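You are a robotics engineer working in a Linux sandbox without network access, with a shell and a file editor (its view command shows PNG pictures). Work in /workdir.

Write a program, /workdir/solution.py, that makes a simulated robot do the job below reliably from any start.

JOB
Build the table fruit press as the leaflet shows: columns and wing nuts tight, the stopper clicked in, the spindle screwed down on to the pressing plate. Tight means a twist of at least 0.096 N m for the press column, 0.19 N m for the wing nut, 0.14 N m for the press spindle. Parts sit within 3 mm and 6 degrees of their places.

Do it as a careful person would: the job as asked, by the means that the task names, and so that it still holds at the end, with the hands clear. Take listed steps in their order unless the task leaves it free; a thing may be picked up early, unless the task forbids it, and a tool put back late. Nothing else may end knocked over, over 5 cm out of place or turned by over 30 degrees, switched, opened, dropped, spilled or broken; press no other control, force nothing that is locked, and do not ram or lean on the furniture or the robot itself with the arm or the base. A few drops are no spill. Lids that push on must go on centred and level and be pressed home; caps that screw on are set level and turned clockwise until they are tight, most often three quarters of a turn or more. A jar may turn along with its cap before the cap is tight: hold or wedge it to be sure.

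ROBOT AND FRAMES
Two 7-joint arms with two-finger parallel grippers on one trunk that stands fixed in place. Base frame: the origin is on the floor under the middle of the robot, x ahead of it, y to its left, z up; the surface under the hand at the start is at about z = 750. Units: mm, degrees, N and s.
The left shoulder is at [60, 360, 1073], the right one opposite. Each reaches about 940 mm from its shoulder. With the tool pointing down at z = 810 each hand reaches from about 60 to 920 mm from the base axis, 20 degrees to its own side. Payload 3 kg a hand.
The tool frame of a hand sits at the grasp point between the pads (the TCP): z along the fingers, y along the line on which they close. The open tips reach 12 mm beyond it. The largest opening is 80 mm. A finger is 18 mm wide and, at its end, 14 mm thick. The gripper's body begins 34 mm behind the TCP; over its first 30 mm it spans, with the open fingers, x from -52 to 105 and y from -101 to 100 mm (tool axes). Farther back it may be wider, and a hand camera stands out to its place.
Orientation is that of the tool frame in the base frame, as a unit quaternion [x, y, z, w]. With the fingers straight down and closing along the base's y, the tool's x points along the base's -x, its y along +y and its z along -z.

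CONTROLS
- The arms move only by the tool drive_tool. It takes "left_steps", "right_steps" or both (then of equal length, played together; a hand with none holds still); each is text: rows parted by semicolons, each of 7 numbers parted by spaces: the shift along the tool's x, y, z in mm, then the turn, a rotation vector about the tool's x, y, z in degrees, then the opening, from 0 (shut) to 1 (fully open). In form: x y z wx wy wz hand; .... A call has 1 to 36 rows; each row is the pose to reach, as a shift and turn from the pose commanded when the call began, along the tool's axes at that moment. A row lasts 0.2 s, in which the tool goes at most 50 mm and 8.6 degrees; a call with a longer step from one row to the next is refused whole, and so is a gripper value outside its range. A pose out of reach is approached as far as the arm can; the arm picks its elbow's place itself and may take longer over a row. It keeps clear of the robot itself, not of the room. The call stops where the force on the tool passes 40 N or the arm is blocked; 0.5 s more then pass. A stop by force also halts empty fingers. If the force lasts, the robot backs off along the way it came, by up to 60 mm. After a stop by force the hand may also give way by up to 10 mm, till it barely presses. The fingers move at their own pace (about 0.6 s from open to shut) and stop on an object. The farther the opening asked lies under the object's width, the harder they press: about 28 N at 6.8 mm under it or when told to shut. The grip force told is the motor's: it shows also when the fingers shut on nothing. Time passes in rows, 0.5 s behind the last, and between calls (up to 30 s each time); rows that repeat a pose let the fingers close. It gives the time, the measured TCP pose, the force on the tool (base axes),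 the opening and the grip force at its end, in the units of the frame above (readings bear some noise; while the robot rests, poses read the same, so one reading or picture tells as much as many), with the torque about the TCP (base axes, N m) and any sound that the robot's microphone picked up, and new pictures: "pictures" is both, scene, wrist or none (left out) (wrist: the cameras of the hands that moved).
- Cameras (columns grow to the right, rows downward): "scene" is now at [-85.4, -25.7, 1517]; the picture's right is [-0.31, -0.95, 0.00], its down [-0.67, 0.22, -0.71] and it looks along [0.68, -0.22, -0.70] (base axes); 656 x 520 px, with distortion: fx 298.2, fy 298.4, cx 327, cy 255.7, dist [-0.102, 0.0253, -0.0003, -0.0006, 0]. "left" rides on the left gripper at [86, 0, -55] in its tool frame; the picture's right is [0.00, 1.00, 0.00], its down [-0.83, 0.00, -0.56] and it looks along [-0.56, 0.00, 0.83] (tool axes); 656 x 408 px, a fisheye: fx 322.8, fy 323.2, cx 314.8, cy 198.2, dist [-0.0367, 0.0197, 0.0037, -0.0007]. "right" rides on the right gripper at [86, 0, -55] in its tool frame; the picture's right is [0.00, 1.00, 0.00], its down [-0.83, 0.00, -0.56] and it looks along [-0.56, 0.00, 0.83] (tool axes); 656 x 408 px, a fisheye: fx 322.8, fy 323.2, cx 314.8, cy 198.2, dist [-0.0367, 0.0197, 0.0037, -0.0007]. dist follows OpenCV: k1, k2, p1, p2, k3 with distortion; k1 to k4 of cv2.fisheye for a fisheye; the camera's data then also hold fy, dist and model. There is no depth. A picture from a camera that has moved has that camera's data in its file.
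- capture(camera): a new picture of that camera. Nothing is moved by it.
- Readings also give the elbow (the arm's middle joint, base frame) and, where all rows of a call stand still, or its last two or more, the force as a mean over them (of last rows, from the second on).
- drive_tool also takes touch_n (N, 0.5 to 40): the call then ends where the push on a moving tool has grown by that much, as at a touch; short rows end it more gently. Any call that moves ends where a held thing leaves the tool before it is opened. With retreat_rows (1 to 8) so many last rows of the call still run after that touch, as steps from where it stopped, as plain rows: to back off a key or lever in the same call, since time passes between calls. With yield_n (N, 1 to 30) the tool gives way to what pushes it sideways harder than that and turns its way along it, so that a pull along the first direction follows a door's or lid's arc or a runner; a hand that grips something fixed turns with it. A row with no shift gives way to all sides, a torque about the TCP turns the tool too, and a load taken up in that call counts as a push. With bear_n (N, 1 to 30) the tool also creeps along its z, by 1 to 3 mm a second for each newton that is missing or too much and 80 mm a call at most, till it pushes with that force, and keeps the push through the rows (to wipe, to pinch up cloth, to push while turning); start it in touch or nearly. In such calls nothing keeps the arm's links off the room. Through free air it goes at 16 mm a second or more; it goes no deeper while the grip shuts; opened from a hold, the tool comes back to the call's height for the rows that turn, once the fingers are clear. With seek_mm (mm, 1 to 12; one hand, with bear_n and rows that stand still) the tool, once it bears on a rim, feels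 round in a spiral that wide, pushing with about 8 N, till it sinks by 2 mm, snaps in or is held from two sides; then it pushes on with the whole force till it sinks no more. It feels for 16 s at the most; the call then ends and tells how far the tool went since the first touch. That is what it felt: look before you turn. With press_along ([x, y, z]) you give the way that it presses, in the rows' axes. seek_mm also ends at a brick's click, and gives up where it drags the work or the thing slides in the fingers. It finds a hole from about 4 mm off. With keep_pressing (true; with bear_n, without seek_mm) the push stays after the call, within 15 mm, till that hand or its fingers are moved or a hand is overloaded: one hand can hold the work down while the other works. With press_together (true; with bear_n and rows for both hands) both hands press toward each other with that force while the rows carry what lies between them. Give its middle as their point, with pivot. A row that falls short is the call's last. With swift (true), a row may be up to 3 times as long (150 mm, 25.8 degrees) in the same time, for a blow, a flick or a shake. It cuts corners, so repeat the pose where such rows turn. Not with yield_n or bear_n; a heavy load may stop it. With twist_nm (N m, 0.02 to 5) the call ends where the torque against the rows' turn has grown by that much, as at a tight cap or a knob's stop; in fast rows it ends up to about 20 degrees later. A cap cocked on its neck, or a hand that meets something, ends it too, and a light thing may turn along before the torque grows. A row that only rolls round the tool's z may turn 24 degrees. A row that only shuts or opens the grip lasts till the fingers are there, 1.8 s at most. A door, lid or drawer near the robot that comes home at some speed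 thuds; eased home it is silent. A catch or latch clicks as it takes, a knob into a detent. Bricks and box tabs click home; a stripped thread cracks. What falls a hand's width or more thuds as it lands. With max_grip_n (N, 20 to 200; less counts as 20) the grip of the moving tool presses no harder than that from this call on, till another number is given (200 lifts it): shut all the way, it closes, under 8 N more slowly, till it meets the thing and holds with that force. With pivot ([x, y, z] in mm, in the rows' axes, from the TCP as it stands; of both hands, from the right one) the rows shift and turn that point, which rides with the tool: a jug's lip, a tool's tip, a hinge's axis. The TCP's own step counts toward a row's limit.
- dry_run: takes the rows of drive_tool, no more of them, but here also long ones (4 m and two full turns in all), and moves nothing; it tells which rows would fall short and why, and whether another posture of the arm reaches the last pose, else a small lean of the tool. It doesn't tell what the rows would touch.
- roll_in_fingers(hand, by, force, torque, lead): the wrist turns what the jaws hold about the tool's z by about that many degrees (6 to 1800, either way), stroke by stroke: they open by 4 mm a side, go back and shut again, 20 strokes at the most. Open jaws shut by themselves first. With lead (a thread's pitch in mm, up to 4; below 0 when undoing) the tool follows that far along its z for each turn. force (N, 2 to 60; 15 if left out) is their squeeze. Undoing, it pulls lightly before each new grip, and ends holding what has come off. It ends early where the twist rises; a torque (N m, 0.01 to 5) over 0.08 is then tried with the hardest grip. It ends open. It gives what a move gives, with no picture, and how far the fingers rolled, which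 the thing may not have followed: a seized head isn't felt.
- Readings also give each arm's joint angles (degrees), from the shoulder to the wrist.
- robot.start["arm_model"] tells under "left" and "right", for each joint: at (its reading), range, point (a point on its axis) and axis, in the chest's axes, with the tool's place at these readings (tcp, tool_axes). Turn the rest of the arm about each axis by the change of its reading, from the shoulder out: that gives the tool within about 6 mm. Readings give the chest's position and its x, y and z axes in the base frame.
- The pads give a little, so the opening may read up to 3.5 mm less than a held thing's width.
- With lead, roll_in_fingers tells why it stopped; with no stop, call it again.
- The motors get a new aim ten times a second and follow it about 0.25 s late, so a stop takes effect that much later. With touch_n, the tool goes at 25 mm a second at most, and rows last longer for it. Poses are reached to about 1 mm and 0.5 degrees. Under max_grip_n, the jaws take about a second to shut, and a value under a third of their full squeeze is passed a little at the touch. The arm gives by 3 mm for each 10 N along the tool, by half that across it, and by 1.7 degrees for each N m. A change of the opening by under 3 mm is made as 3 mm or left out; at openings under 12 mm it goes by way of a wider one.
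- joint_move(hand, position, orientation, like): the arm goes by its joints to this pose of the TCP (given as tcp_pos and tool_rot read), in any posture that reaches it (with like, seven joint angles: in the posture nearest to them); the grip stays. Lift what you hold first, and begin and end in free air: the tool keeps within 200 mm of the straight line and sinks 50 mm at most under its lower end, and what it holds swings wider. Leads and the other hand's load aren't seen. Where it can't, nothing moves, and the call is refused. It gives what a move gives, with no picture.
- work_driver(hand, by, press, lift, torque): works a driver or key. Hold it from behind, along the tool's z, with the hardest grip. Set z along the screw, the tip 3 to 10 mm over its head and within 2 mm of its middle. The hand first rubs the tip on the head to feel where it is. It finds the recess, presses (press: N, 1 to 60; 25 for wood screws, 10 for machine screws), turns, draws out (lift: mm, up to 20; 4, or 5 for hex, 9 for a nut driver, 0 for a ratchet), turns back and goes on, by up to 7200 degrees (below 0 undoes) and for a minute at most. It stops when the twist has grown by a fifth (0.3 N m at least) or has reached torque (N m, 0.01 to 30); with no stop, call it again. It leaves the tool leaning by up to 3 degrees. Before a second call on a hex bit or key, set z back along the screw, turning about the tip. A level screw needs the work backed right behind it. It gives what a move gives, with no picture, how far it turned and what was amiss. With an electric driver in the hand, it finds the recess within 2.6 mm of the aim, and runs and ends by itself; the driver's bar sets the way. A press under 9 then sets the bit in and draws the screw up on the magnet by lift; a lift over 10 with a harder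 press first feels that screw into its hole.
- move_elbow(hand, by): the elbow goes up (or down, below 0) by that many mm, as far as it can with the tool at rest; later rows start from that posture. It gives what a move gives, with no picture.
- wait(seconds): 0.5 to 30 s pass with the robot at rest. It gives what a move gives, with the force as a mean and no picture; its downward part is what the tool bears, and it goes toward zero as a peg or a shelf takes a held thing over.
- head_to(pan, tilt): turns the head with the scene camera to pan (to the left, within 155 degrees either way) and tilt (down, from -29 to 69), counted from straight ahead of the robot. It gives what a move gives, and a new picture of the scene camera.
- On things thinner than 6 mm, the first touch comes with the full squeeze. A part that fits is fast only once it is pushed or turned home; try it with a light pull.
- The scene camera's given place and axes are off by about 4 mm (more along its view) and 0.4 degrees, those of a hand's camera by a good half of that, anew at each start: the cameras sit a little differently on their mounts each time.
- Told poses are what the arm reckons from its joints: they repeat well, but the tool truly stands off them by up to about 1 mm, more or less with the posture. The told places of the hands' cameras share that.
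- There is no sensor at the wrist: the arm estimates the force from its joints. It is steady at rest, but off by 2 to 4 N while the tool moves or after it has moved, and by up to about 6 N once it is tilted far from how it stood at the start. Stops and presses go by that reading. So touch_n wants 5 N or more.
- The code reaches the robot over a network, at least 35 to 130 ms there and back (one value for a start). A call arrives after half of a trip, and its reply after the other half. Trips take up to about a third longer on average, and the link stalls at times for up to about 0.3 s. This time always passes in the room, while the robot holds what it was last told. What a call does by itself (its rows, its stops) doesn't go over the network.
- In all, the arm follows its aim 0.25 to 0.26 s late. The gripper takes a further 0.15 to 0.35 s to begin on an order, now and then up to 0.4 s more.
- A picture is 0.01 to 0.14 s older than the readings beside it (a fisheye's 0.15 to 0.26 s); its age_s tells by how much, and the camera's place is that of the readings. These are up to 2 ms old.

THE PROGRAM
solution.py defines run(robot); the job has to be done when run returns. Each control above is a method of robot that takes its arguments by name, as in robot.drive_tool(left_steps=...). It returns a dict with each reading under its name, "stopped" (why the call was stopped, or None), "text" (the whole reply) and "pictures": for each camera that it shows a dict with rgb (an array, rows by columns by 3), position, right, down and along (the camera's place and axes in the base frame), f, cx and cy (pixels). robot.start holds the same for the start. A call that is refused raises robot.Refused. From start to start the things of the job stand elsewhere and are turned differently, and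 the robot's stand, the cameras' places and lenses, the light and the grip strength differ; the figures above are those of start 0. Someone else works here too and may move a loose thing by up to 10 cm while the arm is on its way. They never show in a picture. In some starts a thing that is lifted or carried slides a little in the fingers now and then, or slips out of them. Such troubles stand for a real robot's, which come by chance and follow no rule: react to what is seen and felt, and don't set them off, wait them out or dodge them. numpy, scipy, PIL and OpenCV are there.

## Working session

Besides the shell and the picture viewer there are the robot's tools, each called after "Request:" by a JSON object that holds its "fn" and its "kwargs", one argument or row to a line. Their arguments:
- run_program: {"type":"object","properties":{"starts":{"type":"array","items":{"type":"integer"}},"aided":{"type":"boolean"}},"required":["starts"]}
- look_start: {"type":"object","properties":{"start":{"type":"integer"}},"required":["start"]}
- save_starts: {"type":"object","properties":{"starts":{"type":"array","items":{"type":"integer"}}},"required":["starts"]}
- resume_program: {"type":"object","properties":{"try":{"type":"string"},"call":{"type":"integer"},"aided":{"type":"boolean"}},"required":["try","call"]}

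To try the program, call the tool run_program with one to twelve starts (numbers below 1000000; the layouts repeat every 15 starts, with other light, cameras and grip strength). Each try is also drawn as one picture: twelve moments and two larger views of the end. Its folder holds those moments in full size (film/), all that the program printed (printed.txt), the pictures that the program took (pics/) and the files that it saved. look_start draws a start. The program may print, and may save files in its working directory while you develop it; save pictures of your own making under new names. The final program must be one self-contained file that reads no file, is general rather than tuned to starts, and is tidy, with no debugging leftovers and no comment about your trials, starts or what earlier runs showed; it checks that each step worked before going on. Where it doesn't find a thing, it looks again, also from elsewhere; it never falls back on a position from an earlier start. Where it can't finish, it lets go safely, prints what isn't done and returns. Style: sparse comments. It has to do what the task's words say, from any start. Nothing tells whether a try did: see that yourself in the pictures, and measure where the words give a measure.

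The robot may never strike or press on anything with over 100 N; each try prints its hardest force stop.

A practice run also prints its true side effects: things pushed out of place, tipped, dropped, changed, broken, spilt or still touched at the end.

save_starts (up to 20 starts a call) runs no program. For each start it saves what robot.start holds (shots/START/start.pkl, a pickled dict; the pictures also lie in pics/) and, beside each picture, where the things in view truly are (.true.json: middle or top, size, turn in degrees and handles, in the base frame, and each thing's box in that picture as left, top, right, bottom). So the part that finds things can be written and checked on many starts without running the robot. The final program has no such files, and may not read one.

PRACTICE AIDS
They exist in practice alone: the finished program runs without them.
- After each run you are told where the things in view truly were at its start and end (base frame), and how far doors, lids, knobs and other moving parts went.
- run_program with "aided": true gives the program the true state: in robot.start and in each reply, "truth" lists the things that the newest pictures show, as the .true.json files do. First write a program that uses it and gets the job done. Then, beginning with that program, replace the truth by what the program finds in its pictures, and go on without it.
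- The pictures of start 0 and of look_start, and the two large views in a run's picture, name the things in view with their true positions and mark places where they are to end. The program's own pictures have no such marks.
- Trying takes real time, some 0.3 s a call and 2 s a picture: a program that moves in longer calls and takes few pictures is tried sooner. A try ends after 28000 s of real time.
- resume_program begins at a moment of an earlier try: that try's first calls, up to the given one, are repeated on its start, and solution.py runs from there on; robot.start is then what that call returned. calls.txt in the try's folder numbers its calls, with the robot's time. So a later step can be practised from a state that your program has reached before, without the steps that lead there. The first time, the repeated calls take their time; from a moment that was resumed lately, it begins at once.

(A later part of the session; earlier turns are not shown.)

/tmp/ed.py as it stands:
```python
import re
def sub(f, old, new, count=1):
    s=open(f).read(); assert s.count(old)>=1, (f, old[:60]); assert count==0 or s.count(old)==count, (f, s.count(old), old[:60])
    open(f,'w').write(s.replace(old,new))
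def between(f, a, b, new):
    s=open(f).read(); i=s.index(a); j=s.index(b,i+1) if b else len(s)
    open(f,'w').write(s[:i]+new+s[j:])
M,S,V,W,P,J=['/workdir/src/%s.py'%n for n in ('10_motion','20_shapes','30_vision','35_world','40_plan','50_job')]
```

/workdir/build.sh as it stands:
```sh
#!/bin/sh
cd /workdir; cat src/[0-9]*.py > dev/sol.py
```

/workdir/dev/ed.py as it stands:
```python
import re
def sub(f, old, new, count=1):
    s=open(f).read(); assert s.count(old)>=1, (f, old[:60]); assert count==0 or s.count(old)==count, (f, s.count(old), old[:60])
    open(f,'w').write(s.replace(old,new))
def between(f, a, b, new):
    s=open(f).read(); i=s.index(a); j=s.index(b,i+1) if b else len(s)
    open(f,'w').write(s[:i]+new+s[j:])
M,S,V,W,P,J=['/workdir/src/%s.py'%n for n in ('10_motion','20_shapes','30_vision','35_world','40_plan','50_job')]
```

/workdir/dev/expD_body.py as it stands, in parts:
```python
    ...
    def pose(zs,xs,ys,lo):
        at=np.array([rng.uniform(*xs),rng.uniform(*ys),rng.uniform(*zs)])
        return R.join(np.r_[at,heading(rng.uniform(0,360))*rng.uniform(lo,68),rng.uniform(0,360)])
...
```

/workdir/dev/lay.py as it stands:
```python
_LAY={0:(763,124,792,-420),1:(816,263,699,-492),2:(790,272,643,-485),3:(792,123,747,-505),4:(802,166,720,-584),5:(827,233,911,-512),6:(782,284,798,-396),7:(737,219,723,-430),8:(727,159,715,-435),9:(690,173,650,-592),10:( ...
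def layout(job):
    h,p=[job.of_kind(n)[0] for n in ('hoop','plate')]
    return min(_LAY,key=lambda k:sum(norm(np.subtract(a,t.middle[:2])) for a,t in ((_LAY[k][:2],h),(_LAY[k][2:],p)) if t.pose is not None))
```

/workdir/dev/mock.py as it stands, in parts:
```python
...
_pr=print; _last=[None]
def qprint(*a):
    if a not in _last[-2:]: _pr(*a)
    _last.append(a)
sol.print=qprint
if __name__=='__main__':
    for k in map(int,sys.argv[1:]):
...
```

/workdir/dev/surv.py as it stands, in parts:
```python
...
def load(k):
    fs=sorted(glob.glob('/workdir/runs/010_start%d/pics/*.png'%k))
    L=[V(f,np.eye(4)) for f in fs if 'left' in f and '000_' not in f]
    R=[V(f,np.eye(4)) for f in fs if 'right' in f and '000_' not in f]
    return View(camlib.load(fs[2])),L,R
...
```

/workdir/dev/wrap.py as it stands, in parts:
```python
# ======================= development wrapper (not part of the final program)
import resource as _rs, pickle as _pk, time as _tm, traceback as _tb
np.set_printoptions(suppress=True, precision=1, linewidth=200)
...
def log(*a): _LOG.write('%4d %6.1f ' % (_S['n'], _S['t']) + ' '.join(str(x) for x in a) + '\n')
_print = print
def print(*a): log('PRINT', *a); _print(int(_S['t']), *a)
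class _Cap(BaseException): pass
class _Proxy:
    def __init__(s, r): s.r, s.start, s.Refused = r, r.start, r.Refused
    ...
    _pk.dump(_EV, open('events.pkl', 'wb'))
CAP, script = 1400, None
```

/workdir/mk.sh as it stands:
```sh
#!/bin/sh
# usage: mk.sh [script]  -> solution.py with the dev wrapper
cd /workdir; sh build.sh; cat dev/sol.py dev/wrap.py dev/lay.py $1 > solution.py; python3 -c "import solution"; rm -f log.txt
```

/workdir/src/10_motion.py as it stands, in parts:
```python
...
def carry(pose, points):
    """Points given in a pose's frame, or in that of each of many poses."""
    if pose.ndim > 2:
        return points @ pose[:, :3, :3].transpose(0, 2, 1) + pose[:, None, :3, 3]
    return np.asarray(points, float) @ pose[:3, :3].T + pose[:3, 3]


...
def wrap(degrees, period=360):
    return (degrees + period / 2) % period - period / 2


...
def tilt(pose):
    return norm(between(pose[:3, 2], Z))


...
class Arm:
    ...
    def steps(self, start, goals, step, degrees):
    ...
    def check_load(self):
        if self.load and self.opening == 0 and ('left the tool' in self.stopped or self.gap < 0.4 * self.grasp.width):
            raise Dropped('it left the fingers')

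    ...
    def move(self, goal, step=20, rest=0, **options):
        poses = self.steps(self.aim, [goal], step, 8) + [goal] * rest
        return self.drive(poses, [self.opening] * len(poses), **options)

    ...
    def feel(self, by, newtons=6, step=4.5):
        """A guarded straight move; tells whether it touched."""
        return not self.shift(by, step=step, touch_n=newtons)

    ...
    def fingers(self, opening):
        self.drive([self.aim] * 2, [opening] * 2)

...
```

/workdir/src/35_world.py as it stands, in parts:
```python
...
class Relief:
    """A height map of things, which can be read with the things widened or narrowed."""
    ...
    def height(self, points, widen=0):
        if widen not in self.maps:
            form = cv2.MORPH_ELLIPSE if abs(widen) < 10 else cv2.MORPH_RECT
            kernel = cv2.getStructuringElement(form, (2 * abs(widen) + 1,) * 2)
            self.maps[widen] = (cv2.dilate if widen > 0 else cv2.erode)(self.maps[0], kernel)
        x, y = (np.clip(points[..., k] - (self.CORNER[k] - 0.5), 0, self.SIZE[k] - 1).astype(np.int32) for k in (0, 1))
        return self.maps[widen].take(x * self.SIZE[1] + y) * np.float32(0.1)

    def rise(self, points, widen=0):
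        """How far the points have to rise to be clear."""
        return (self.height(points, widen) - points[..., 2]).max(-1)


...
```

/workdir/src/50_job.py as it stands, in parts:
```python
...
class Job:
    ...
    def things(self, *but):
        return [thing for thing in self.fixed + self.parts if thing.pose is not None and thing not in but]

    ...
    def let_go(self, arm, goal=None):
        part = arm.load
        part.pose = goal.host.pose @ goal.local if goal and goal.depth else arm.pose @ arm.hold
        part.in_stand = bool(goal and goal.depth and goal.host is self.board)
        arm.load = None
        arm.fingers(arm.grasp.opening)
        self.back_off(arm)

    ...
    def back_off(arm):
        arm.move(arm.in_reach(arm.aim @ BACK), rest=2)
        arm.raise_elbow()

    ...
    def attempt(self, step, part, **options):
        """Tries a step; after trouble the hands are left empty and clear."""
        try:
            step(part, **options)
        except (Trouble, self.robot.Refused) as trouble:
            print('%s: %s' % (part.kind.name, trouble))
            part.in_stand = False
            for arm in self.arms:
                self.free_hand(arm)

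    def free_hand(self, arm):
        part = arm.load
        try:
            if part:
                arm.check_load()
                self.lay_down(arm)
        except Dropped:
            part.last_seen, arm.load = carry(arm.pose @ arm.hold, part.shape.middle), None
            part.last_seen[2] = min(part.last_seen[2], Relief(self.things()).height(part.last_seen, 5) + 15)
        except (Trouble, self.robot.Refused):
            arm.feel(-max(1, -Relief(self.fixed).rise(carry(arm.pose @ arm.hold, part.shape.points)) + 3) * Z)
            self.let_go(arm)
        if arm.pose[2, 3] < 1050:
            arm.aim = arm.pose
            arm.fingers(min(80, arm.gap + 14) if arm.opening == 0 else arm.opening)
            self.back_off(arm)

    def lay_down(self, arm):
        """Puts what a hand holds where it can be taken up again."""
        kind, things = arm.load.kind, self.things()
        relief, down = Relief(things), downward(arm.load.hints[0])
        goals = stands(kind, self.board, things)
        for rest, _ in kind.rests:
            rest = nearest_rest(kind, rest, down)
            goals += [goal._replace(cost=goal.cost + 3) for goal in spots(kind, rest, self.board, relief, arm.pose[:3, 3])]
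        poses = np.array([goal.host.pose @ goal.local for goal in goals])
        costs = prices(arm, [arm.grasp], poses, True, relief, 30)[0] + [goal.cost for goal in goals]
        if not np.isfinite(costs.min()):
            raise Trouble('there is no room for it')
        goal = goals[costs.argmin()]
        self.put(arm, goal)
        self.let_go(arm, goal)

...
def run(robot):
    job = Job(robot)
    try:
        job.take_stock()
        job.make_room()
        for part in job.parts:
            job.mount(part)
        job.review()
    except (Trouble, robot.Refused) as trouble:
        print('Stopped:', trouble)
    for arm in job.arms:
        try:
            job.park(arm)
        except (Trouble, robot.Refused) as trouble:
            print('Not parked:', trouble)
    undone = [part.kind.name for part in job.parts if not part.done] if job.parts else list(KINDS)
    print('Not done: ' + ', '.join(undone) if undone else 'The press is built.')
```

```bash
cd /workdir/dev; cat > /tmp/e1.py <<'E'
from ed import *
sub(M,"poses = self.steps(self.aim, [goal], step, 8) + [goal] * rest","poses = self.steps(self.aim, [goal], step, 7) + [goal] * rest")
sub(J,'''        except (Trouble, self.robot.Refused) as trouble:
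            print('%s: %s' % (part.kind.name, trouble))''','''        except Exception as trouble:
            print('%s: %s' % (part.kind.name, trouble))''')
between(J,"    def free_hand(self, arm):","    def lay_down(",'''    def free_hand(self, arm):
        for put_away in (self.lay_down, self.lower_here):
            part = arm.load
            try:
                if part:
                    arm.check_load()
                    put_away(arm)
            except Dropped:
                part.last_seen, arm.load = carry(arm.pose @ arm.hold, part.shape.middle), None
                part.last_seen[2] = min(part.last_seen[2], Relief(self.things()).height(part.last_seen, 5) + 15)
            except Exception as trouble:
                print('%s, while laying it down: %s' % (part.kind.name, trouble))
        if arm.pose[2, 3] < 1050:
            arm.aim = arm.pose
            arm.fingers(min(80, arm.gap + 14) if arm.opening == 0 else arm.opening)
            self.back_off(arm)

    def lower_here(self, arm):
        arm.aim = arm.pose
        arm.feel(-max(1, 3 - Relief(self.fixed).rise(carry(arm.pose @ arm.hold, arm.load.shape.points))) * Z)
        self.let_go(arm)

''')
sub(J,'''    except (Trouble, robot.Refused) as trouble:
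        print('Stopped:', trouble)''','''    except Exception as trouble:
        print('Stopped:', trouble)''')
sub('/workdir/dev/wrap.py',"def print(*a): log('PRINT', *a); _print(int(_S['t']), *a)",'''def print(*a):
    log('PRINT', *a); _print(int(_S['t']), *a); e = _sys.exc_info()[1]
    if e and not isinstance(e, (Trouble, _Cap)): log(_tb.format_exc())''')
sub('/workdir/dev/wrap.py',"import resource as _rs,","import sys as _sys, resource as _rs,")
sub('/workdir/dev/wrap.py',"CAP, script = 1400, None","CAP, script = 1500, None")
sub('/workdir/dev/mock.py',"    if a not in _last[-2:]: _pr(*a)\n","    if a not in _last[-2:]: _pr(*a)\n    e=sys.exc_info()[1]\n    if e and not isinstance(e,Trouble): traceback.print_exc()\n")
E
python3 /tmp/e1.py; cd ..; sh build.sh; cd dev; (python3 mock.py 1 3 5 7 12 > /tmp/mA.txt 2>&1 &) ; timeout 570 python3 mock.py 2 6 9 11 13 > /tmp/mB.txt 2>&1; grep -v " slat " /tmp/mB.txt | cut -c1-150
```

```text
== layout 2
  46 stopper r c7.2   [ 729 -338  778] lean34 yaw -80 -> seat[ 554 -108  819] lean52 yaw -15 grip[-0.  6. 38.] o12 0.3s
   HIT reach (392, 3, -164) 1.0 call 36 ['reach_for', 'travel', 'go', 'drive']
   HIT reach (403, -3, -164) 1.0 call 36 ['reach_for', 'travel', 'go', 'drive']
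  80 column  r c0.2   [ 616 -300  859] lean 0 yaw  45 -> seat[ 631 -215  899] lean 0 yaw  60 grip[ 0.  0. 97.] o12 0.1s
 130 column  r c0.2   [ 681 -300  859] lean 0 yaw  60 -> seat[631  -5 899] lean 0 yaw  75 grip[ 0.  0. 97.] o12 0.1s
 383 hoop    l c0.3   [741 323 776] lean 8 yaw -47 -> seat[ 561 -110  871] lean 0 yaw  -0 grip[70.  0. 16.] o12 0.3s
 408 plate   r c0.2   [ 644 -486  849] lean 0 yaw  36 -> seat[ 631 -110  873] lean 0 yaw  60 grip[ 0.  0. 87.] o11 0.4s
 428 bar     r c3.2   [ 781 -182  788] lean 0 yaw  90 -> seat[ 631 -182  911] lean 0 yaw  90 grip[  0. -72.  16.] o12 0.4s
 448 nut     r c0.1   [ 793 -283  776] lean 0 yaw  56 -> seat[ 631 -215  933] lean 0 yaw  60 grip[ 0.  0. 14.] o12 0.2s
 545 nut     r c0.2   [ 786 -431  775] lean 0 yaw   0 -> seat[631  -5 933] lean 0 yaw  90 grip[ 0.  0. 14.] o12 0.2s
 647 spindle r c17.6 R [ 554 -261  777] lean18 yaw   8 -> spot[ 666 -345  777] lean18 yaw 149 grip[ 1.  9. 20.] o7 2.5s
 669 spindle r c7.6 R [ 689 -359  778] lean41 yaw -30 -> stand[ 615 -423  810] lean45 yaw  90 grip[ 0.  8. 47.] o12 0.6s
 687 spindle r c0.1   [ 615 -415  839] lean 0 yaw  -0 -> seat[ 631 -110  973] lean 0 yaw  75 grip[ 0.  0. 75.] o12 0.1s
The press is built.
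sim 777 calls 423 pics 106 cpu 33 MB 157
== layout 6
  46 stopper r c9.0   [ 776 -580  764] lean 4 yaw  38 -> spot[ 753 -575  764] lean 4 yaw -90 grip[-0.  5. 32.] o12 9.9s
  66 stopper r c5.4   [ 753 -581  766] lean26 yaw  90 -> seat[ 554 -104  818] lean60 yaw 135 grip[ 0.  7. 38.] o12 0.3s
  99 column  r c0.2   [ 615 -298  858] lean 0 yaw  45 -> seat[ 630 -213  898] lean 0 yaw  60 grip[ 0.  0. 97.] o12 0.1s
 149 column  r c0.2   [ 680 -298  858] lean 0 yaw  60 -> seat[630  -3 898] lean 0 yaw  75 grip[ 0.  0. 97.] o12 0.1s
 404 hoop    l c0.3   [814 222 783] lean 8 yaw -62 -> seat[ 560 -108  870] lean 0 yaw-180 grip[-70.   0.  16.] o12 0.4s
 430 plate   r c0.1   [ 799 -394  848] lean 0 yaw  44 -> seat[ 630 -108  872] lean 0 yaw  60 grip[ 0.  0. 87.] o11 0.3s
 449 bar     r c3.3   [ 779 -180  787] lean 8 yaw  90 -> seat[ 630 -180  910] lean 8 yaw  90 grip[  0. -72.  16.] o12 0.6s
 470 nut     r c3.6 R [ 777 -264  777] lean 7 yaw  54 -> spot[ 788 -282  777] lean 7 yaw  60 grip[ 0.  0. 16.] o12 10.7s
 489 nut     r c0.1   [ 787 -283  775] lean 0 yaw  60 -> seat[630  -3 933] lean 0 yaw  60 grip[ 0.  0. 14.] o12 0.2s
 588 nut     r c9.8 R [ 641 -270  781] lean38 yaw -15 -> spot[ 497 -336  781] lean37 yaw 120 grip[-20.   0.  19.] o12 1.9s
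 610 nut     r c0.2   [ 508 -353  775] lean 0 yaw 120 -> seat[ 630 -213  933] lean 0 yaw  90 grip[ 0.  0. 14.] o12 0.2s
 708 spindle r c8.6 R [ 620 -522  777] lean16 yaw -25 -> stand[ 612 -403  811] lean60 yaw 105 grip[-3. 10. 47.] o12 0.5s
 727 spindle r c0.1   [ 615 -413  838] lean 0 yaw   0 -> seat[ 630 -108  972] lean 0 yaw  75 grip[ 0.  0. 75.] o12 0.1s
sim 817 calls 451 pics 115 cpu 73 MB 169
== layout 9
  46 stopper r c6.7   [ 523 -465  778] lean26 yaw 141 -> seat[ 554 -155  818] lean60 yaw 135 grip[ 0.  7. 38.] o12 0.3s
  77 column  r c0.2   [ 614 -350  859] lean 0 yaw  45 -> seat[630 -55 899] lean 0 yaw  75 grip[ 0.  0. 97.] o12 0.1s
 128 column  r c0.3   [ 679 -350  859] lean 0 yaw  45 -> seat[ 630 -265  899] lean 0 yaw  60 grip[ 0.  0. 97.] o12 0.1s
 380 hoop    l c0.2   [690 102 778] lean 0 yaw -89 -> seat[ 560 -160  871] lean 0 yaw-180 grip[-70.   0.  16.] o12 0.6s
 405 plate   r c0.3   [ 650 -601  844] lean 8 yaw  61 -> seat[ 630 -160  873] lean 8 yaw  60 grip[ 0.  0. 87.] o11 0.4s
 425 bar     r c3.4   [ 779 -232  788] lean 8 yaw  90 -> seat[ 630 -232  911] lean 7 yaw  90 grip[  0. -72.  16.] o12 0.4s
 445 nut     r c0.7   [ 490 -253  775] lean 0 yaw  92 -> seat[630 -55 933] lean 0 yaw  75 grip[ 0.  0. 14.] o12 0.2s
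 544 nut     r c0.2   [ 770 -395  775] lean 0 yaw 123 -> seat[ 630 -265  933] lean 0 yaw  60 grip[ 0.  0. 14.] o12 0.2s
 642 spindle r c12.0 R [ 763 -536  776] lean 0 yaw  44 -> spot[ 754 -504  779] lean 9 yaw  59 grip[ 1.  9. 45.] o12 5.2s
   HIT spindle fixed1 4.4 call 361 ['transfer', 'pick', 'fingers', 'drive']
   HIT hand fixed1 1.2 call 366 ['transfer', 'let_go', 'fingers', 'drive']
 660 spindle r c7.6 R [ 756 -504  778] lean41 yaw  60 -> stand[ 614 -473  810] lean45 yaw  90 grip[ 0.  8. 47.] o12 0.5s
 678 spindle r c0.1   [ 614 -465  839] lean 0 yaw   0 -> seat[ 630 -160  973] lean 0 yaw  60 grip[ 0.  0. 75.] o12 0.1s
sim 770 calls 425 pics 107 cpu 52 MB 172
== layout 11
  46 stopper r c10.6 R [ 580 -547  764] lean 4 yaw  48 -> spot[ 570 -491  776] lean 4 yaw -30 grip[-0.  7. 14.] o11 7.4s
  66 stopper r c5.1   [ 591 -503  777] lean34 yaw 150 -> seat[ 551 -106  818] lean53 yaw 150 grip[ 0.  6. 38.] o12 0.3s
  98 column  r c0.2   [ 612 -298  858] lean 0 yaw  45 -> seat[ 628 -214  898] lean 0 yaw  60 grip[ 0.  0. 97.] o12 0.1s
 147 column  r c0.2   [ 677 -298  858] lean 0 yaw  60 -> seat[627  -4 898] lean 0 yaw  75 grip[ 0.  0. 97.] o12 0.1s
 410 hoop    l c0.3   [767 276 785] lean 9 yaw -35 -> seat[ 558 -109  870] lean 0 yaw   0 grip[70.  0. 16.] o12 0.3s
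 436 plate   r c0.2   [ 721 -416  848] lean 0 yaw  44 -> seat[ 628 -109  872] lean 0 yaw  60 grip[ 0.  0. 87.] o11 0.4s
 455 bar     r c3.3   [ 777 -181  787] lean 8 yaw  90 -> seat[ 628 -181  910] lean 7 yaw  90 grip[  0. -72.  16.] o12 0.4s
 476 nut     r c0.2   [ 495 -266  775] lean 0 yaw -14 -> seat[ 628 -214  933] lean 0 yaw  60 grip[ 0.  0. 14.] o12 0.2s
 573 nut     r c15.3 R [ 517 -545  766] lean43 yaw -68 -> spot[ 500 -498  780] lean49 yaw  37 grip[ 1. -9. 11.] o12 11.2s
 595 nut     r c0.2   [ 505 -494  775] lean 0 yaw -60 -> seat[627  -4 933] lean 0 yaw  90 grip[ 0.  0. 14.] o12 0.2s
 695 spindle r c8.3 R [ 811 -418  777] lean35 yaw 171 -> stand[ 614 -423  811] lean45 yaw  98 grip[-1.  9. 47.] o12 0.5s
 713 spindle r c0.1   [ 612 -413  838] lean 0 yaw   0 -> seat[ 628 -109  972] lean 0 yaw  75 grip[ 0.  0. 75.] o12 0.1s
sim 802 calls 441 pics 111 cpu 67 MB 191
== layout 13
  42 stopper l c5.4   [506  50 763] lean50 yaw-104 -> seat[607  -6 819] lean38 yaw -81 grip[ 1.  4. 39.] o12 0.5s
   HIT hand fixed3 1.1 call 25 ['transfer', 'pick', 'fingers', 'drive']
  78 column  r c0.5   [ 664 -200  859] lean 0 yaw  45 -> seat[ 679 -115  899] lean 0 yaw  60 grip[ 0.  0. 97.] o12 0.2s
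 128 column  r c0.2   [ 729 -200  859] lean 0 yaw  60 -> seat[679  94 899] lean 0 yaw  75 grip[ 0.  0. 97.] o12 0.1s
 382 hoop    l c0.3   [768 383 780] lean 8 yaw   2 -> seat[609 -10 871] lean 0 yaw   0 grip[-70.   0.  16.] o12 0.4s
 407 plate   r c0.2   [ 658 -411  849] lean 0 yaw  42 -> seat[679 -10 873] lean 0 yaw  60 grip[ 0.  0. 87.] o11 0.4s
 426 bar     r c5.2   [829 -83 791] lean23 yaw  90 -> seat[679 -83 914] lean22 yaw  90 grip[  0. -73.  20.] o12 0.3s
 446 nut     r c0.2   [ 791 -260  775] lean 0 yaw 139 -> seat[ 679 -115  933] lean 0 yaw  45 grip[ 0.  0. 14.] o12 0.2s
 549 nut     l c14.6 R [ 512 -281  765] lean56 yaw-170 -> spot[ 549 -285  779] lean43 yaw -30 grip[-0. 10. 11.] o12 12.8s
 577 nut     r c0.6   [ 557 -290  775] lean 0 yaw  60 -> seat[679  94 933] lean 0 yaw  60 grip[ 0.  0. 14.] o12 0.3s
 678 spindle r c7.7 R [ 845 -171  778] lean40 yaw-127 -> stand[ 665 -323  810] lean45 yaw  97 grip[ 1.  8. 47.] o12 0.5s
 700 spindle r c0.1   [ 664 -315  839] lean 0 yaw  15 -> seat[679 -10 973] lean 0 yaw  75 grip[ 0.  0. 75.] o12 0.1s
sim 791 calls 425 pics 106 cpu 56 MB 191
```

```bash
sleep 20; grep -v " slat \| column " /tmp/mA.txt | cut -c1-140
```

```text
== layout 1
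  47 stopper r c9.9   [ 803 -217  777] lean11 yaw  86 -> spot[ 497 -556  765] lean11 yaw-150 grip[-0.  7. 33.] o12 9.3s
  70 stopper r c4.6   [ 496 -556  767] lean41 yaw  30 -> seat[567 -59 814] lean45 yaw   0 grip[ 0.  8. 34.] o12 0.4s
 408 hoop    l c0.2   [755 299 777] lean 0 yaw -30 -> seat[560 -59 870] lean 0 yaw   0 grip[70.  0. 16.] o12 0.3s
 432 plate   r c0.3   [ 700 -500  844] lean 7 yaw  75 -> seat[630 -59 872] lean 8 yaw  60 grip[ 0.  0. 87.] o11 0.5s
 452 bar     r c3.2   [ 780 -131  787] lean 0 yaw  90 -> seat[ 630 -131  910] lean 0 yaw  90 grip[  0. -72.  16.] o12 0.4s
 472 nut     r c0.2   [ 677 -310  775] lean 0 yaw  88 -> seat[630  45 933] lean 0 yaw  90 grip[ 0.  0. 14.] o12 0.2s
 572 nut     r c3.7 R [ 743 -300  777] lean 7 yaw  -5 -> spot[ 753 -339  777] lean 8 yaw  60 grip[-0.  0. 16.] o12 16.2s
 593 nut     r c0.1   [ 753 -339  775] lean 0 yaw  60 -> seat[ 630 -164  933] lean 0 yaw  45 grip[ 0.  0. 14.] o12 0.2s
 691 spindle r c13.9 R [ 483 -429  776] lean 2 yaw  76 -> spot[ 512 -518  774] lean11 yaw -25 grip[ 5. -7. 46.] o12 8.6s
   HIT spindle fixed3 2.0 call 389 ['transfer', 'pick', 'fingers', 'drive']
 712 spindle r c7.7 R [ 514 -518  766] lean41 yaw -30 -> stand[ 615 -372  810] lean45 yaw  90 grip[ 0. -8. 47.] o12 0.5s
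 731 spindle r c0.1   [ 615 -364  838] lean 0 yaw   0 -> seat[630 -59 972] lean 0 yaw  75 grip[ 0.  0. 75.] o12 0.1s
The press is built.
sim 820 calls 453 pics 115 cpu 94 MB 168
== layout 3
  47 stopper r c9.2   [ 812 -327  776] lean 4 yaw 125 -> spot[ 497 -621  763] lean 4 yaw  30 grip[-0.  5. 32.] o12 9.9s
  67 stopper r c4.4   [ 496 -622  767] lean41 yaw  30 -> seat[ 566 -160  814] lean45 yaw   0 grip[-0.  8. 34.] o12 0.3s
 405 hoop    l c0.2   [787 193 777] lean 0 yaw -86 -> seat[ 559 -160  870] lean 0 yaw   0 grip[70.  0. 16.] o12 0.4s
 429 plate   r c0.2   [ 747 -505  848] lean 0 yaw  32 -> seat[ 629 -160  872] lean 0 yaw  60 grip[ 0.  0. 87.] o11 0.4s
 448 bar     r c3.2   [ 779 -231  787] lean 0 yaw  90 -> seat[ 629 -232  910] lean 0 yaw  90 grip[  0. -72.  16.] o12 0.5s
 470 nut     r c7.3 R [ 508 -238  783] lean 7 yaw  59 -> spot[ 507 -405  783] lean 7 yaw  22 grip[ 0.  0. 21.] o12 7.3s
 490 nut     r c0.2   [ 507 -405  775] lean 0 yaw 120 -> seat[629 -55 933] lean 0 yaw  75 grip[ 0.  0. 14.] o12 0.2s
 590 nut     r c0.2   [ 557 -320  775] lean 0 yaw  85 -> seat[ 629 -265  933] lean 0 yaw  45 grip[ 0.  0. 14.] o12 0.2s
 688 spindle r c12.4 R [ 732 -366  776] lean12 yaw -17 -> spot[ 788 -368  776] lean11 yaw  60 grip[-0.  7. 38.] o12 3.5s
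 708 spindle r c7.7 R [ 784 -375  778] lean41 yaw-120 -> stand[ 615 -473  810] lean45 yaw  90 grip[ 0.  8. 47.] o12 0.5s
 729 spindle r c0.1   [ 615 -464  838] lean 0 yaw   0 -> seat[ 629 -160  972] lean 0 yaw  60 grip[ 0.  0. 75.] o12 0.1s
sim 819 calls 451 pics 115 cpu 70 MB 172
== layout 5
  49 stopper r c8.5   [ 736 -518  782] lean26 yaw -37 -> seat[ 650 -150  818] lean60 yaw 135 grip[-0. 12. 38.] o12 0.2s
 391 hoop    l c0.4   [782 178 777] lean 7 yaw-128 -> seat[ 659 -158  870] lean 7 yaw-180 grip[-70.   0.  16.] o12 0.3s
 418 plate   r c1.7   [ 910 -510  848] lean22 yaw 170 -> seat[ 729 -157  872] lean23 yaw  75 grip[ 1.  0. 87.] o11 0.2s
 436 bar     r c7.0   [ 878 -231  789] lean11 yaw  91 -> seat[ 729 -230  912] lean 7 yaw  90 grip[  0. -72.  18.] o12 0.3s
bar: it does not go in
 475 bar     r c0.2   [ 817 -438  777] lean 0 yaw  90 -> seat[ 729 -158  910] lean 0 yaw  90 grip[ 0.  0. 16.] o12 0.5s
 497 nut     r c0.2   [ 601 -481  775] lean 0 yaw -28 -> seat[ 729 -263  932] lean 0 yaw  45 grip[ 0.  0. 14.] o12 0.2s
 595 nut     r c9.8 R [ 568 -378  764] lean15 yaw  -6 -> spot[ 610 -547  781] lean51 yaw -50 grip[ 2.  7. 15.] o12 4.1s
 616 nut     r c0.7   [ 608 -544  775] lean 0 yaw  60 -> seat[729 -53 932] lean 0 yaw -75 grip[ 0.  0. 14.] o12 0.3s
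 719 spindle r c19.8 R [ 870 -367  777] lean40 yaw-150 -> spot[ 663 -637  766] lean40 yaw  30 grip[ 1.  8. 16.] o12 1.9s
 744 spindle r c8.0 R [ 637 -652  766] lean26 yaw  30 -> stand[ 712 -455  809] lean60 yaw 105 grip[ 0.  9. 46.] o12 0.6s
```

```bash
cd /workdir; tail -22 /tmp/mA.txt | grep -v " slat \| column " | cut -c1-140; sh mk.sh; rm -rf src_run016; cp -r src src_run016
```

```text
 391 hoop    l c0.4   [782 178 777] lean 7 yaw-128 -> seat[ 659 -158  870] lean 7 yaw-180 grip[-70.   0.  16.] o12 0.3s
 418 plate   r c1.7   [ 910 -510  848] lean22 yaw 170 -> seat[ 729 -157  872] lean23 yaw  75 grip[ 1.  0. 87.] o11 0.2s
 436 bar     r c7.0   [ 878 -231  789] lean11 yaw  91 -> seat[ 729 -230  912] lean 7 yaw  90 grip[  0. -72.  18.] o12 0.3s
bar: it does not go in
 475 bar     r c0.2   [ 817 -438  777] lean 0 yaw  90 -> seat[ 729 -158  910] lean 0 yaw  90 grip[ 0.  0. 16.] o12 0.5s
 497 nut     r c0.2   [ 601 -481  775] lean 0 yaw -28 -> seat[ 729 -263  932] lean 0 yaw  45 grip[ 0.  0. 14.] o12 0.2s
 595 nut     r c9.8 R [ 568 -378  764] lean15 yaw  -6 -> spot[ 610 -547  781] lean51 yaw -50 grip[ 2.  7. 15.] o12 4.1s
 616 nut     r c0.7   [ 608 -544  775] lean 0 yaw  60 -> seat[729 -53 932] lean 0 yaw -75 grip[ 0.  0. 14.] o12 0.3s
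 719 spindle r c19.8 R [ 870 -367  777] lean40 yaw-150 -> spot[ 663 -637  766] lean40 yaw  30 grip[ 1.  8. 16.] o12 1.9s
 744 spindle r c8.0 R [ 637 -652  766] lean26 yaw  30 -> stand[ 712 -455  809] lean60 yaw 105 grip[ 0.  9. 46.] o12 0.6s
```

```bash
while pgrep -f "mock.py 1 3" >/dev/null; do sleep 5; done; sed -n '/layout 7/,$p' /tmp/mA.txt | grep -v " slat \| column " | cut -c1-140
```

```text
== layout 7
  47 stopper r c10.6   [ 719 -272  778] lean19 yaw -81 -> spot[ 497 -555  766] lean19 yaw  30 grip[ 0.  7. 31.] o12 7.9s
  69 stopper r c4.6   [ 495 -557  767] lean41 yaw  30 -> seat[566 -59 814] lean45 yaw   0 grip[ 0.  8. 34.] o12 0.3s
 407 hoop    l c0.3   [688 168 778] lean 0 yaw-134 -> seat[699 -59 871] lean 0 yaw   0 grip[-70.   0.  16.] o12 0.5s
 431 plate   r c0.2   [ 722 -429  849] lean 0 yaw  33 -> seat[629 -59 873] lean 0 yaw  60 grip[ 0.  0. 87.] o11 0.4s
 450 bar     r c3.2   [ 778 -131  788] lean 0 yaw  90 -> seat[ 629 -131  911] lean 0 yaw  90 grip[  0. -72.  16.] o12 0.4s
 470 nut     r c0.2   [ 683 -332  775] lean 0 yaw 125 -> seat[629  45 933] lean 0 yaw  60 grip[ 0.  0. 14.] o12 0.2s
 571 nut     r c21.9 R [ 466 -405  763] lean 3 yaw  19 -> spot[ 504 -551  763] lean 3 yaw  22 grip[0. 7. 9.] o12 7.3s
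 591 nut     r c14.3 R [ 502 -552  765] lean49 yaw  30 -> spot[ 547 -453  778] lean51 yaw -60 grip[-0. 10. 10.] o12 9.9s
 613 nut     r c0.1   [ 542 -444  775] lean 0 yaw  30 -> seat[ 629 -164  933] lean 0 yaw  90 grip[ 0.  0. 14.] o12 0.2s
 711 spindle r c11.9 R [ 812 -291  776] lean 2 yaw -84 -> spot[ 785 -413  779] lean 5 yaw  59 grip[ 1.  5. 44.] o12 9.2s
 735 spindle r c7.7 R [ 784 -415  778] lean34 yaw  60 -> stand[ 610 -357  810] lean52 yaw 120 grip[ 0.  8. 46.] o12 0.5s
 753 spindle r c0.1   [ 614 -364  839] lean 0 yaw  30 -> seat[629 -59 973] lean 0 yaw  75 grip[ 0.  0. 75.] o12 0.1s
sim 842 calls 467 pics 119 cpu 90 MB 187
== layout 12
NO LEG stopper [ 574.01 -438.08  775.54]
stopper: no hand gets at it
Stopped: the stopper could not be mounted
Not done: stopper, column, column, slat, slat, slat, slat, slat, slat, slat, slat, slat, slat, hoop, plate, bar, nut, nut, spindle
sim 119 calls 68 pics 40 cpu 190 MB 187
```

```bash
cd /workdir/dev; python3 - <<'E'
from dl import *
import pickle
w=pickle.load(open('world12.pkl','rb'))
for n,p in w:
    if n not in('slat','column'): print(n,p[:3,3],round(tilt(p)))
E
grep "take_stock\| find " ../runs/015_start42/log.txt | head -12 | cut -c1-150; grep -h "LEG" ../runs/015_start42/log.txt | head -2 | cut -c1-170
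```

```text
None [630.12 -61.57 761.63] 0
None [629.6  -61.48 761.63] 0
None [629.6  -61.48 761.63] 0
None [455.6  -61.65 749.64] 0
None [ 893.05 -102.35  749.65] 0
bar [779.6  -61.35 771.61] 0
hoop [752.95 245.17 763.82] 1
plate [ 792.94 -281.43  760.26] 0
spindle [ 492.02 -252.74  769.53] 86
stopper [ 577.31 -442.35  793.97] 164
nut [ 703.74 -304.49  759.6 ] 0
nut [ 572.94 -437.49  760.85] 0
   0    0.0 > take_stock
  35   27.5 EV3 fit:take_stock BOARD 0.00 [630.6 -60.6 761.5] t0.0 y0 d[-0.5 -0.  -0. ] r[0.  0.  0.1] 
  52   42.0 EV4 fit:take_stock BOARD 0.00 [630.3 -60.5 761.4] t0.0 y0 d[-0.4  0.1 -0.1] r[ 0.   0.  -0.1] 
  52   42.0 EV5 fit:take_stock LEAFLET 0.00 [ 892.9 -102.   750.1] t0.1 y5 d[-0.3 -1.4  0.1] r[ 0.  -0.1  0.2] 
  52   42.0 EV6 take_stock HOOP 0.40 [751.9 243.9 761.5] t0.0 y168  | est-true [-0.1 -1.1  0. ] tilt 0
  52   42.0 EV7 take_stock PLATE 0.49 [ 793.9 -280.7  761.5] t0.0 y-4  | est-true [ 0.9 -0.7 -0.2] tilt 0
  52   42.0 EV8 take_stock SPINDLE 0.35 [ 491.8 -252.1  767.5] t86.6 y16  
  52   42.0 EV9 take_stock NUT 0.38 [ 704.8 -303.5  761.5] t0.0 y14  
  52   42.0 EV10 take_stock NUT 0.38 [ 573.9 -436.9  761.4] t0.0 y-14  
  52   42.0 EV11 take_stock STOPPER 0.33 [810.7 -53.8 778. ] t124.8 y93  | est-true [ 1.1 -0.5  0. ] tilt 125
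  52   42.0 > find stopper
  60   82.7 EV12 find STOPPER 0.33 [810.4 -53.  778.6] t126.2 y99  | est-true [0.6 0.2 0.2] tilt 125
  61   82.7 LEG right c14.2 R [819.9 -51.  777.8] L16 Y192 -> spot[ 719.5 -401.8  784.4] L33 Y91 grip[0.4 5.  8.3] w15.4 short4
  84  115.6 LEG right c4.9  [ 725.6 -420.7  777.5] L33 Y92 -> seat[566.4 -60.  816.1] L52 Y6 grip[ 2.6  5.8 36.1] w17.5 short4
```

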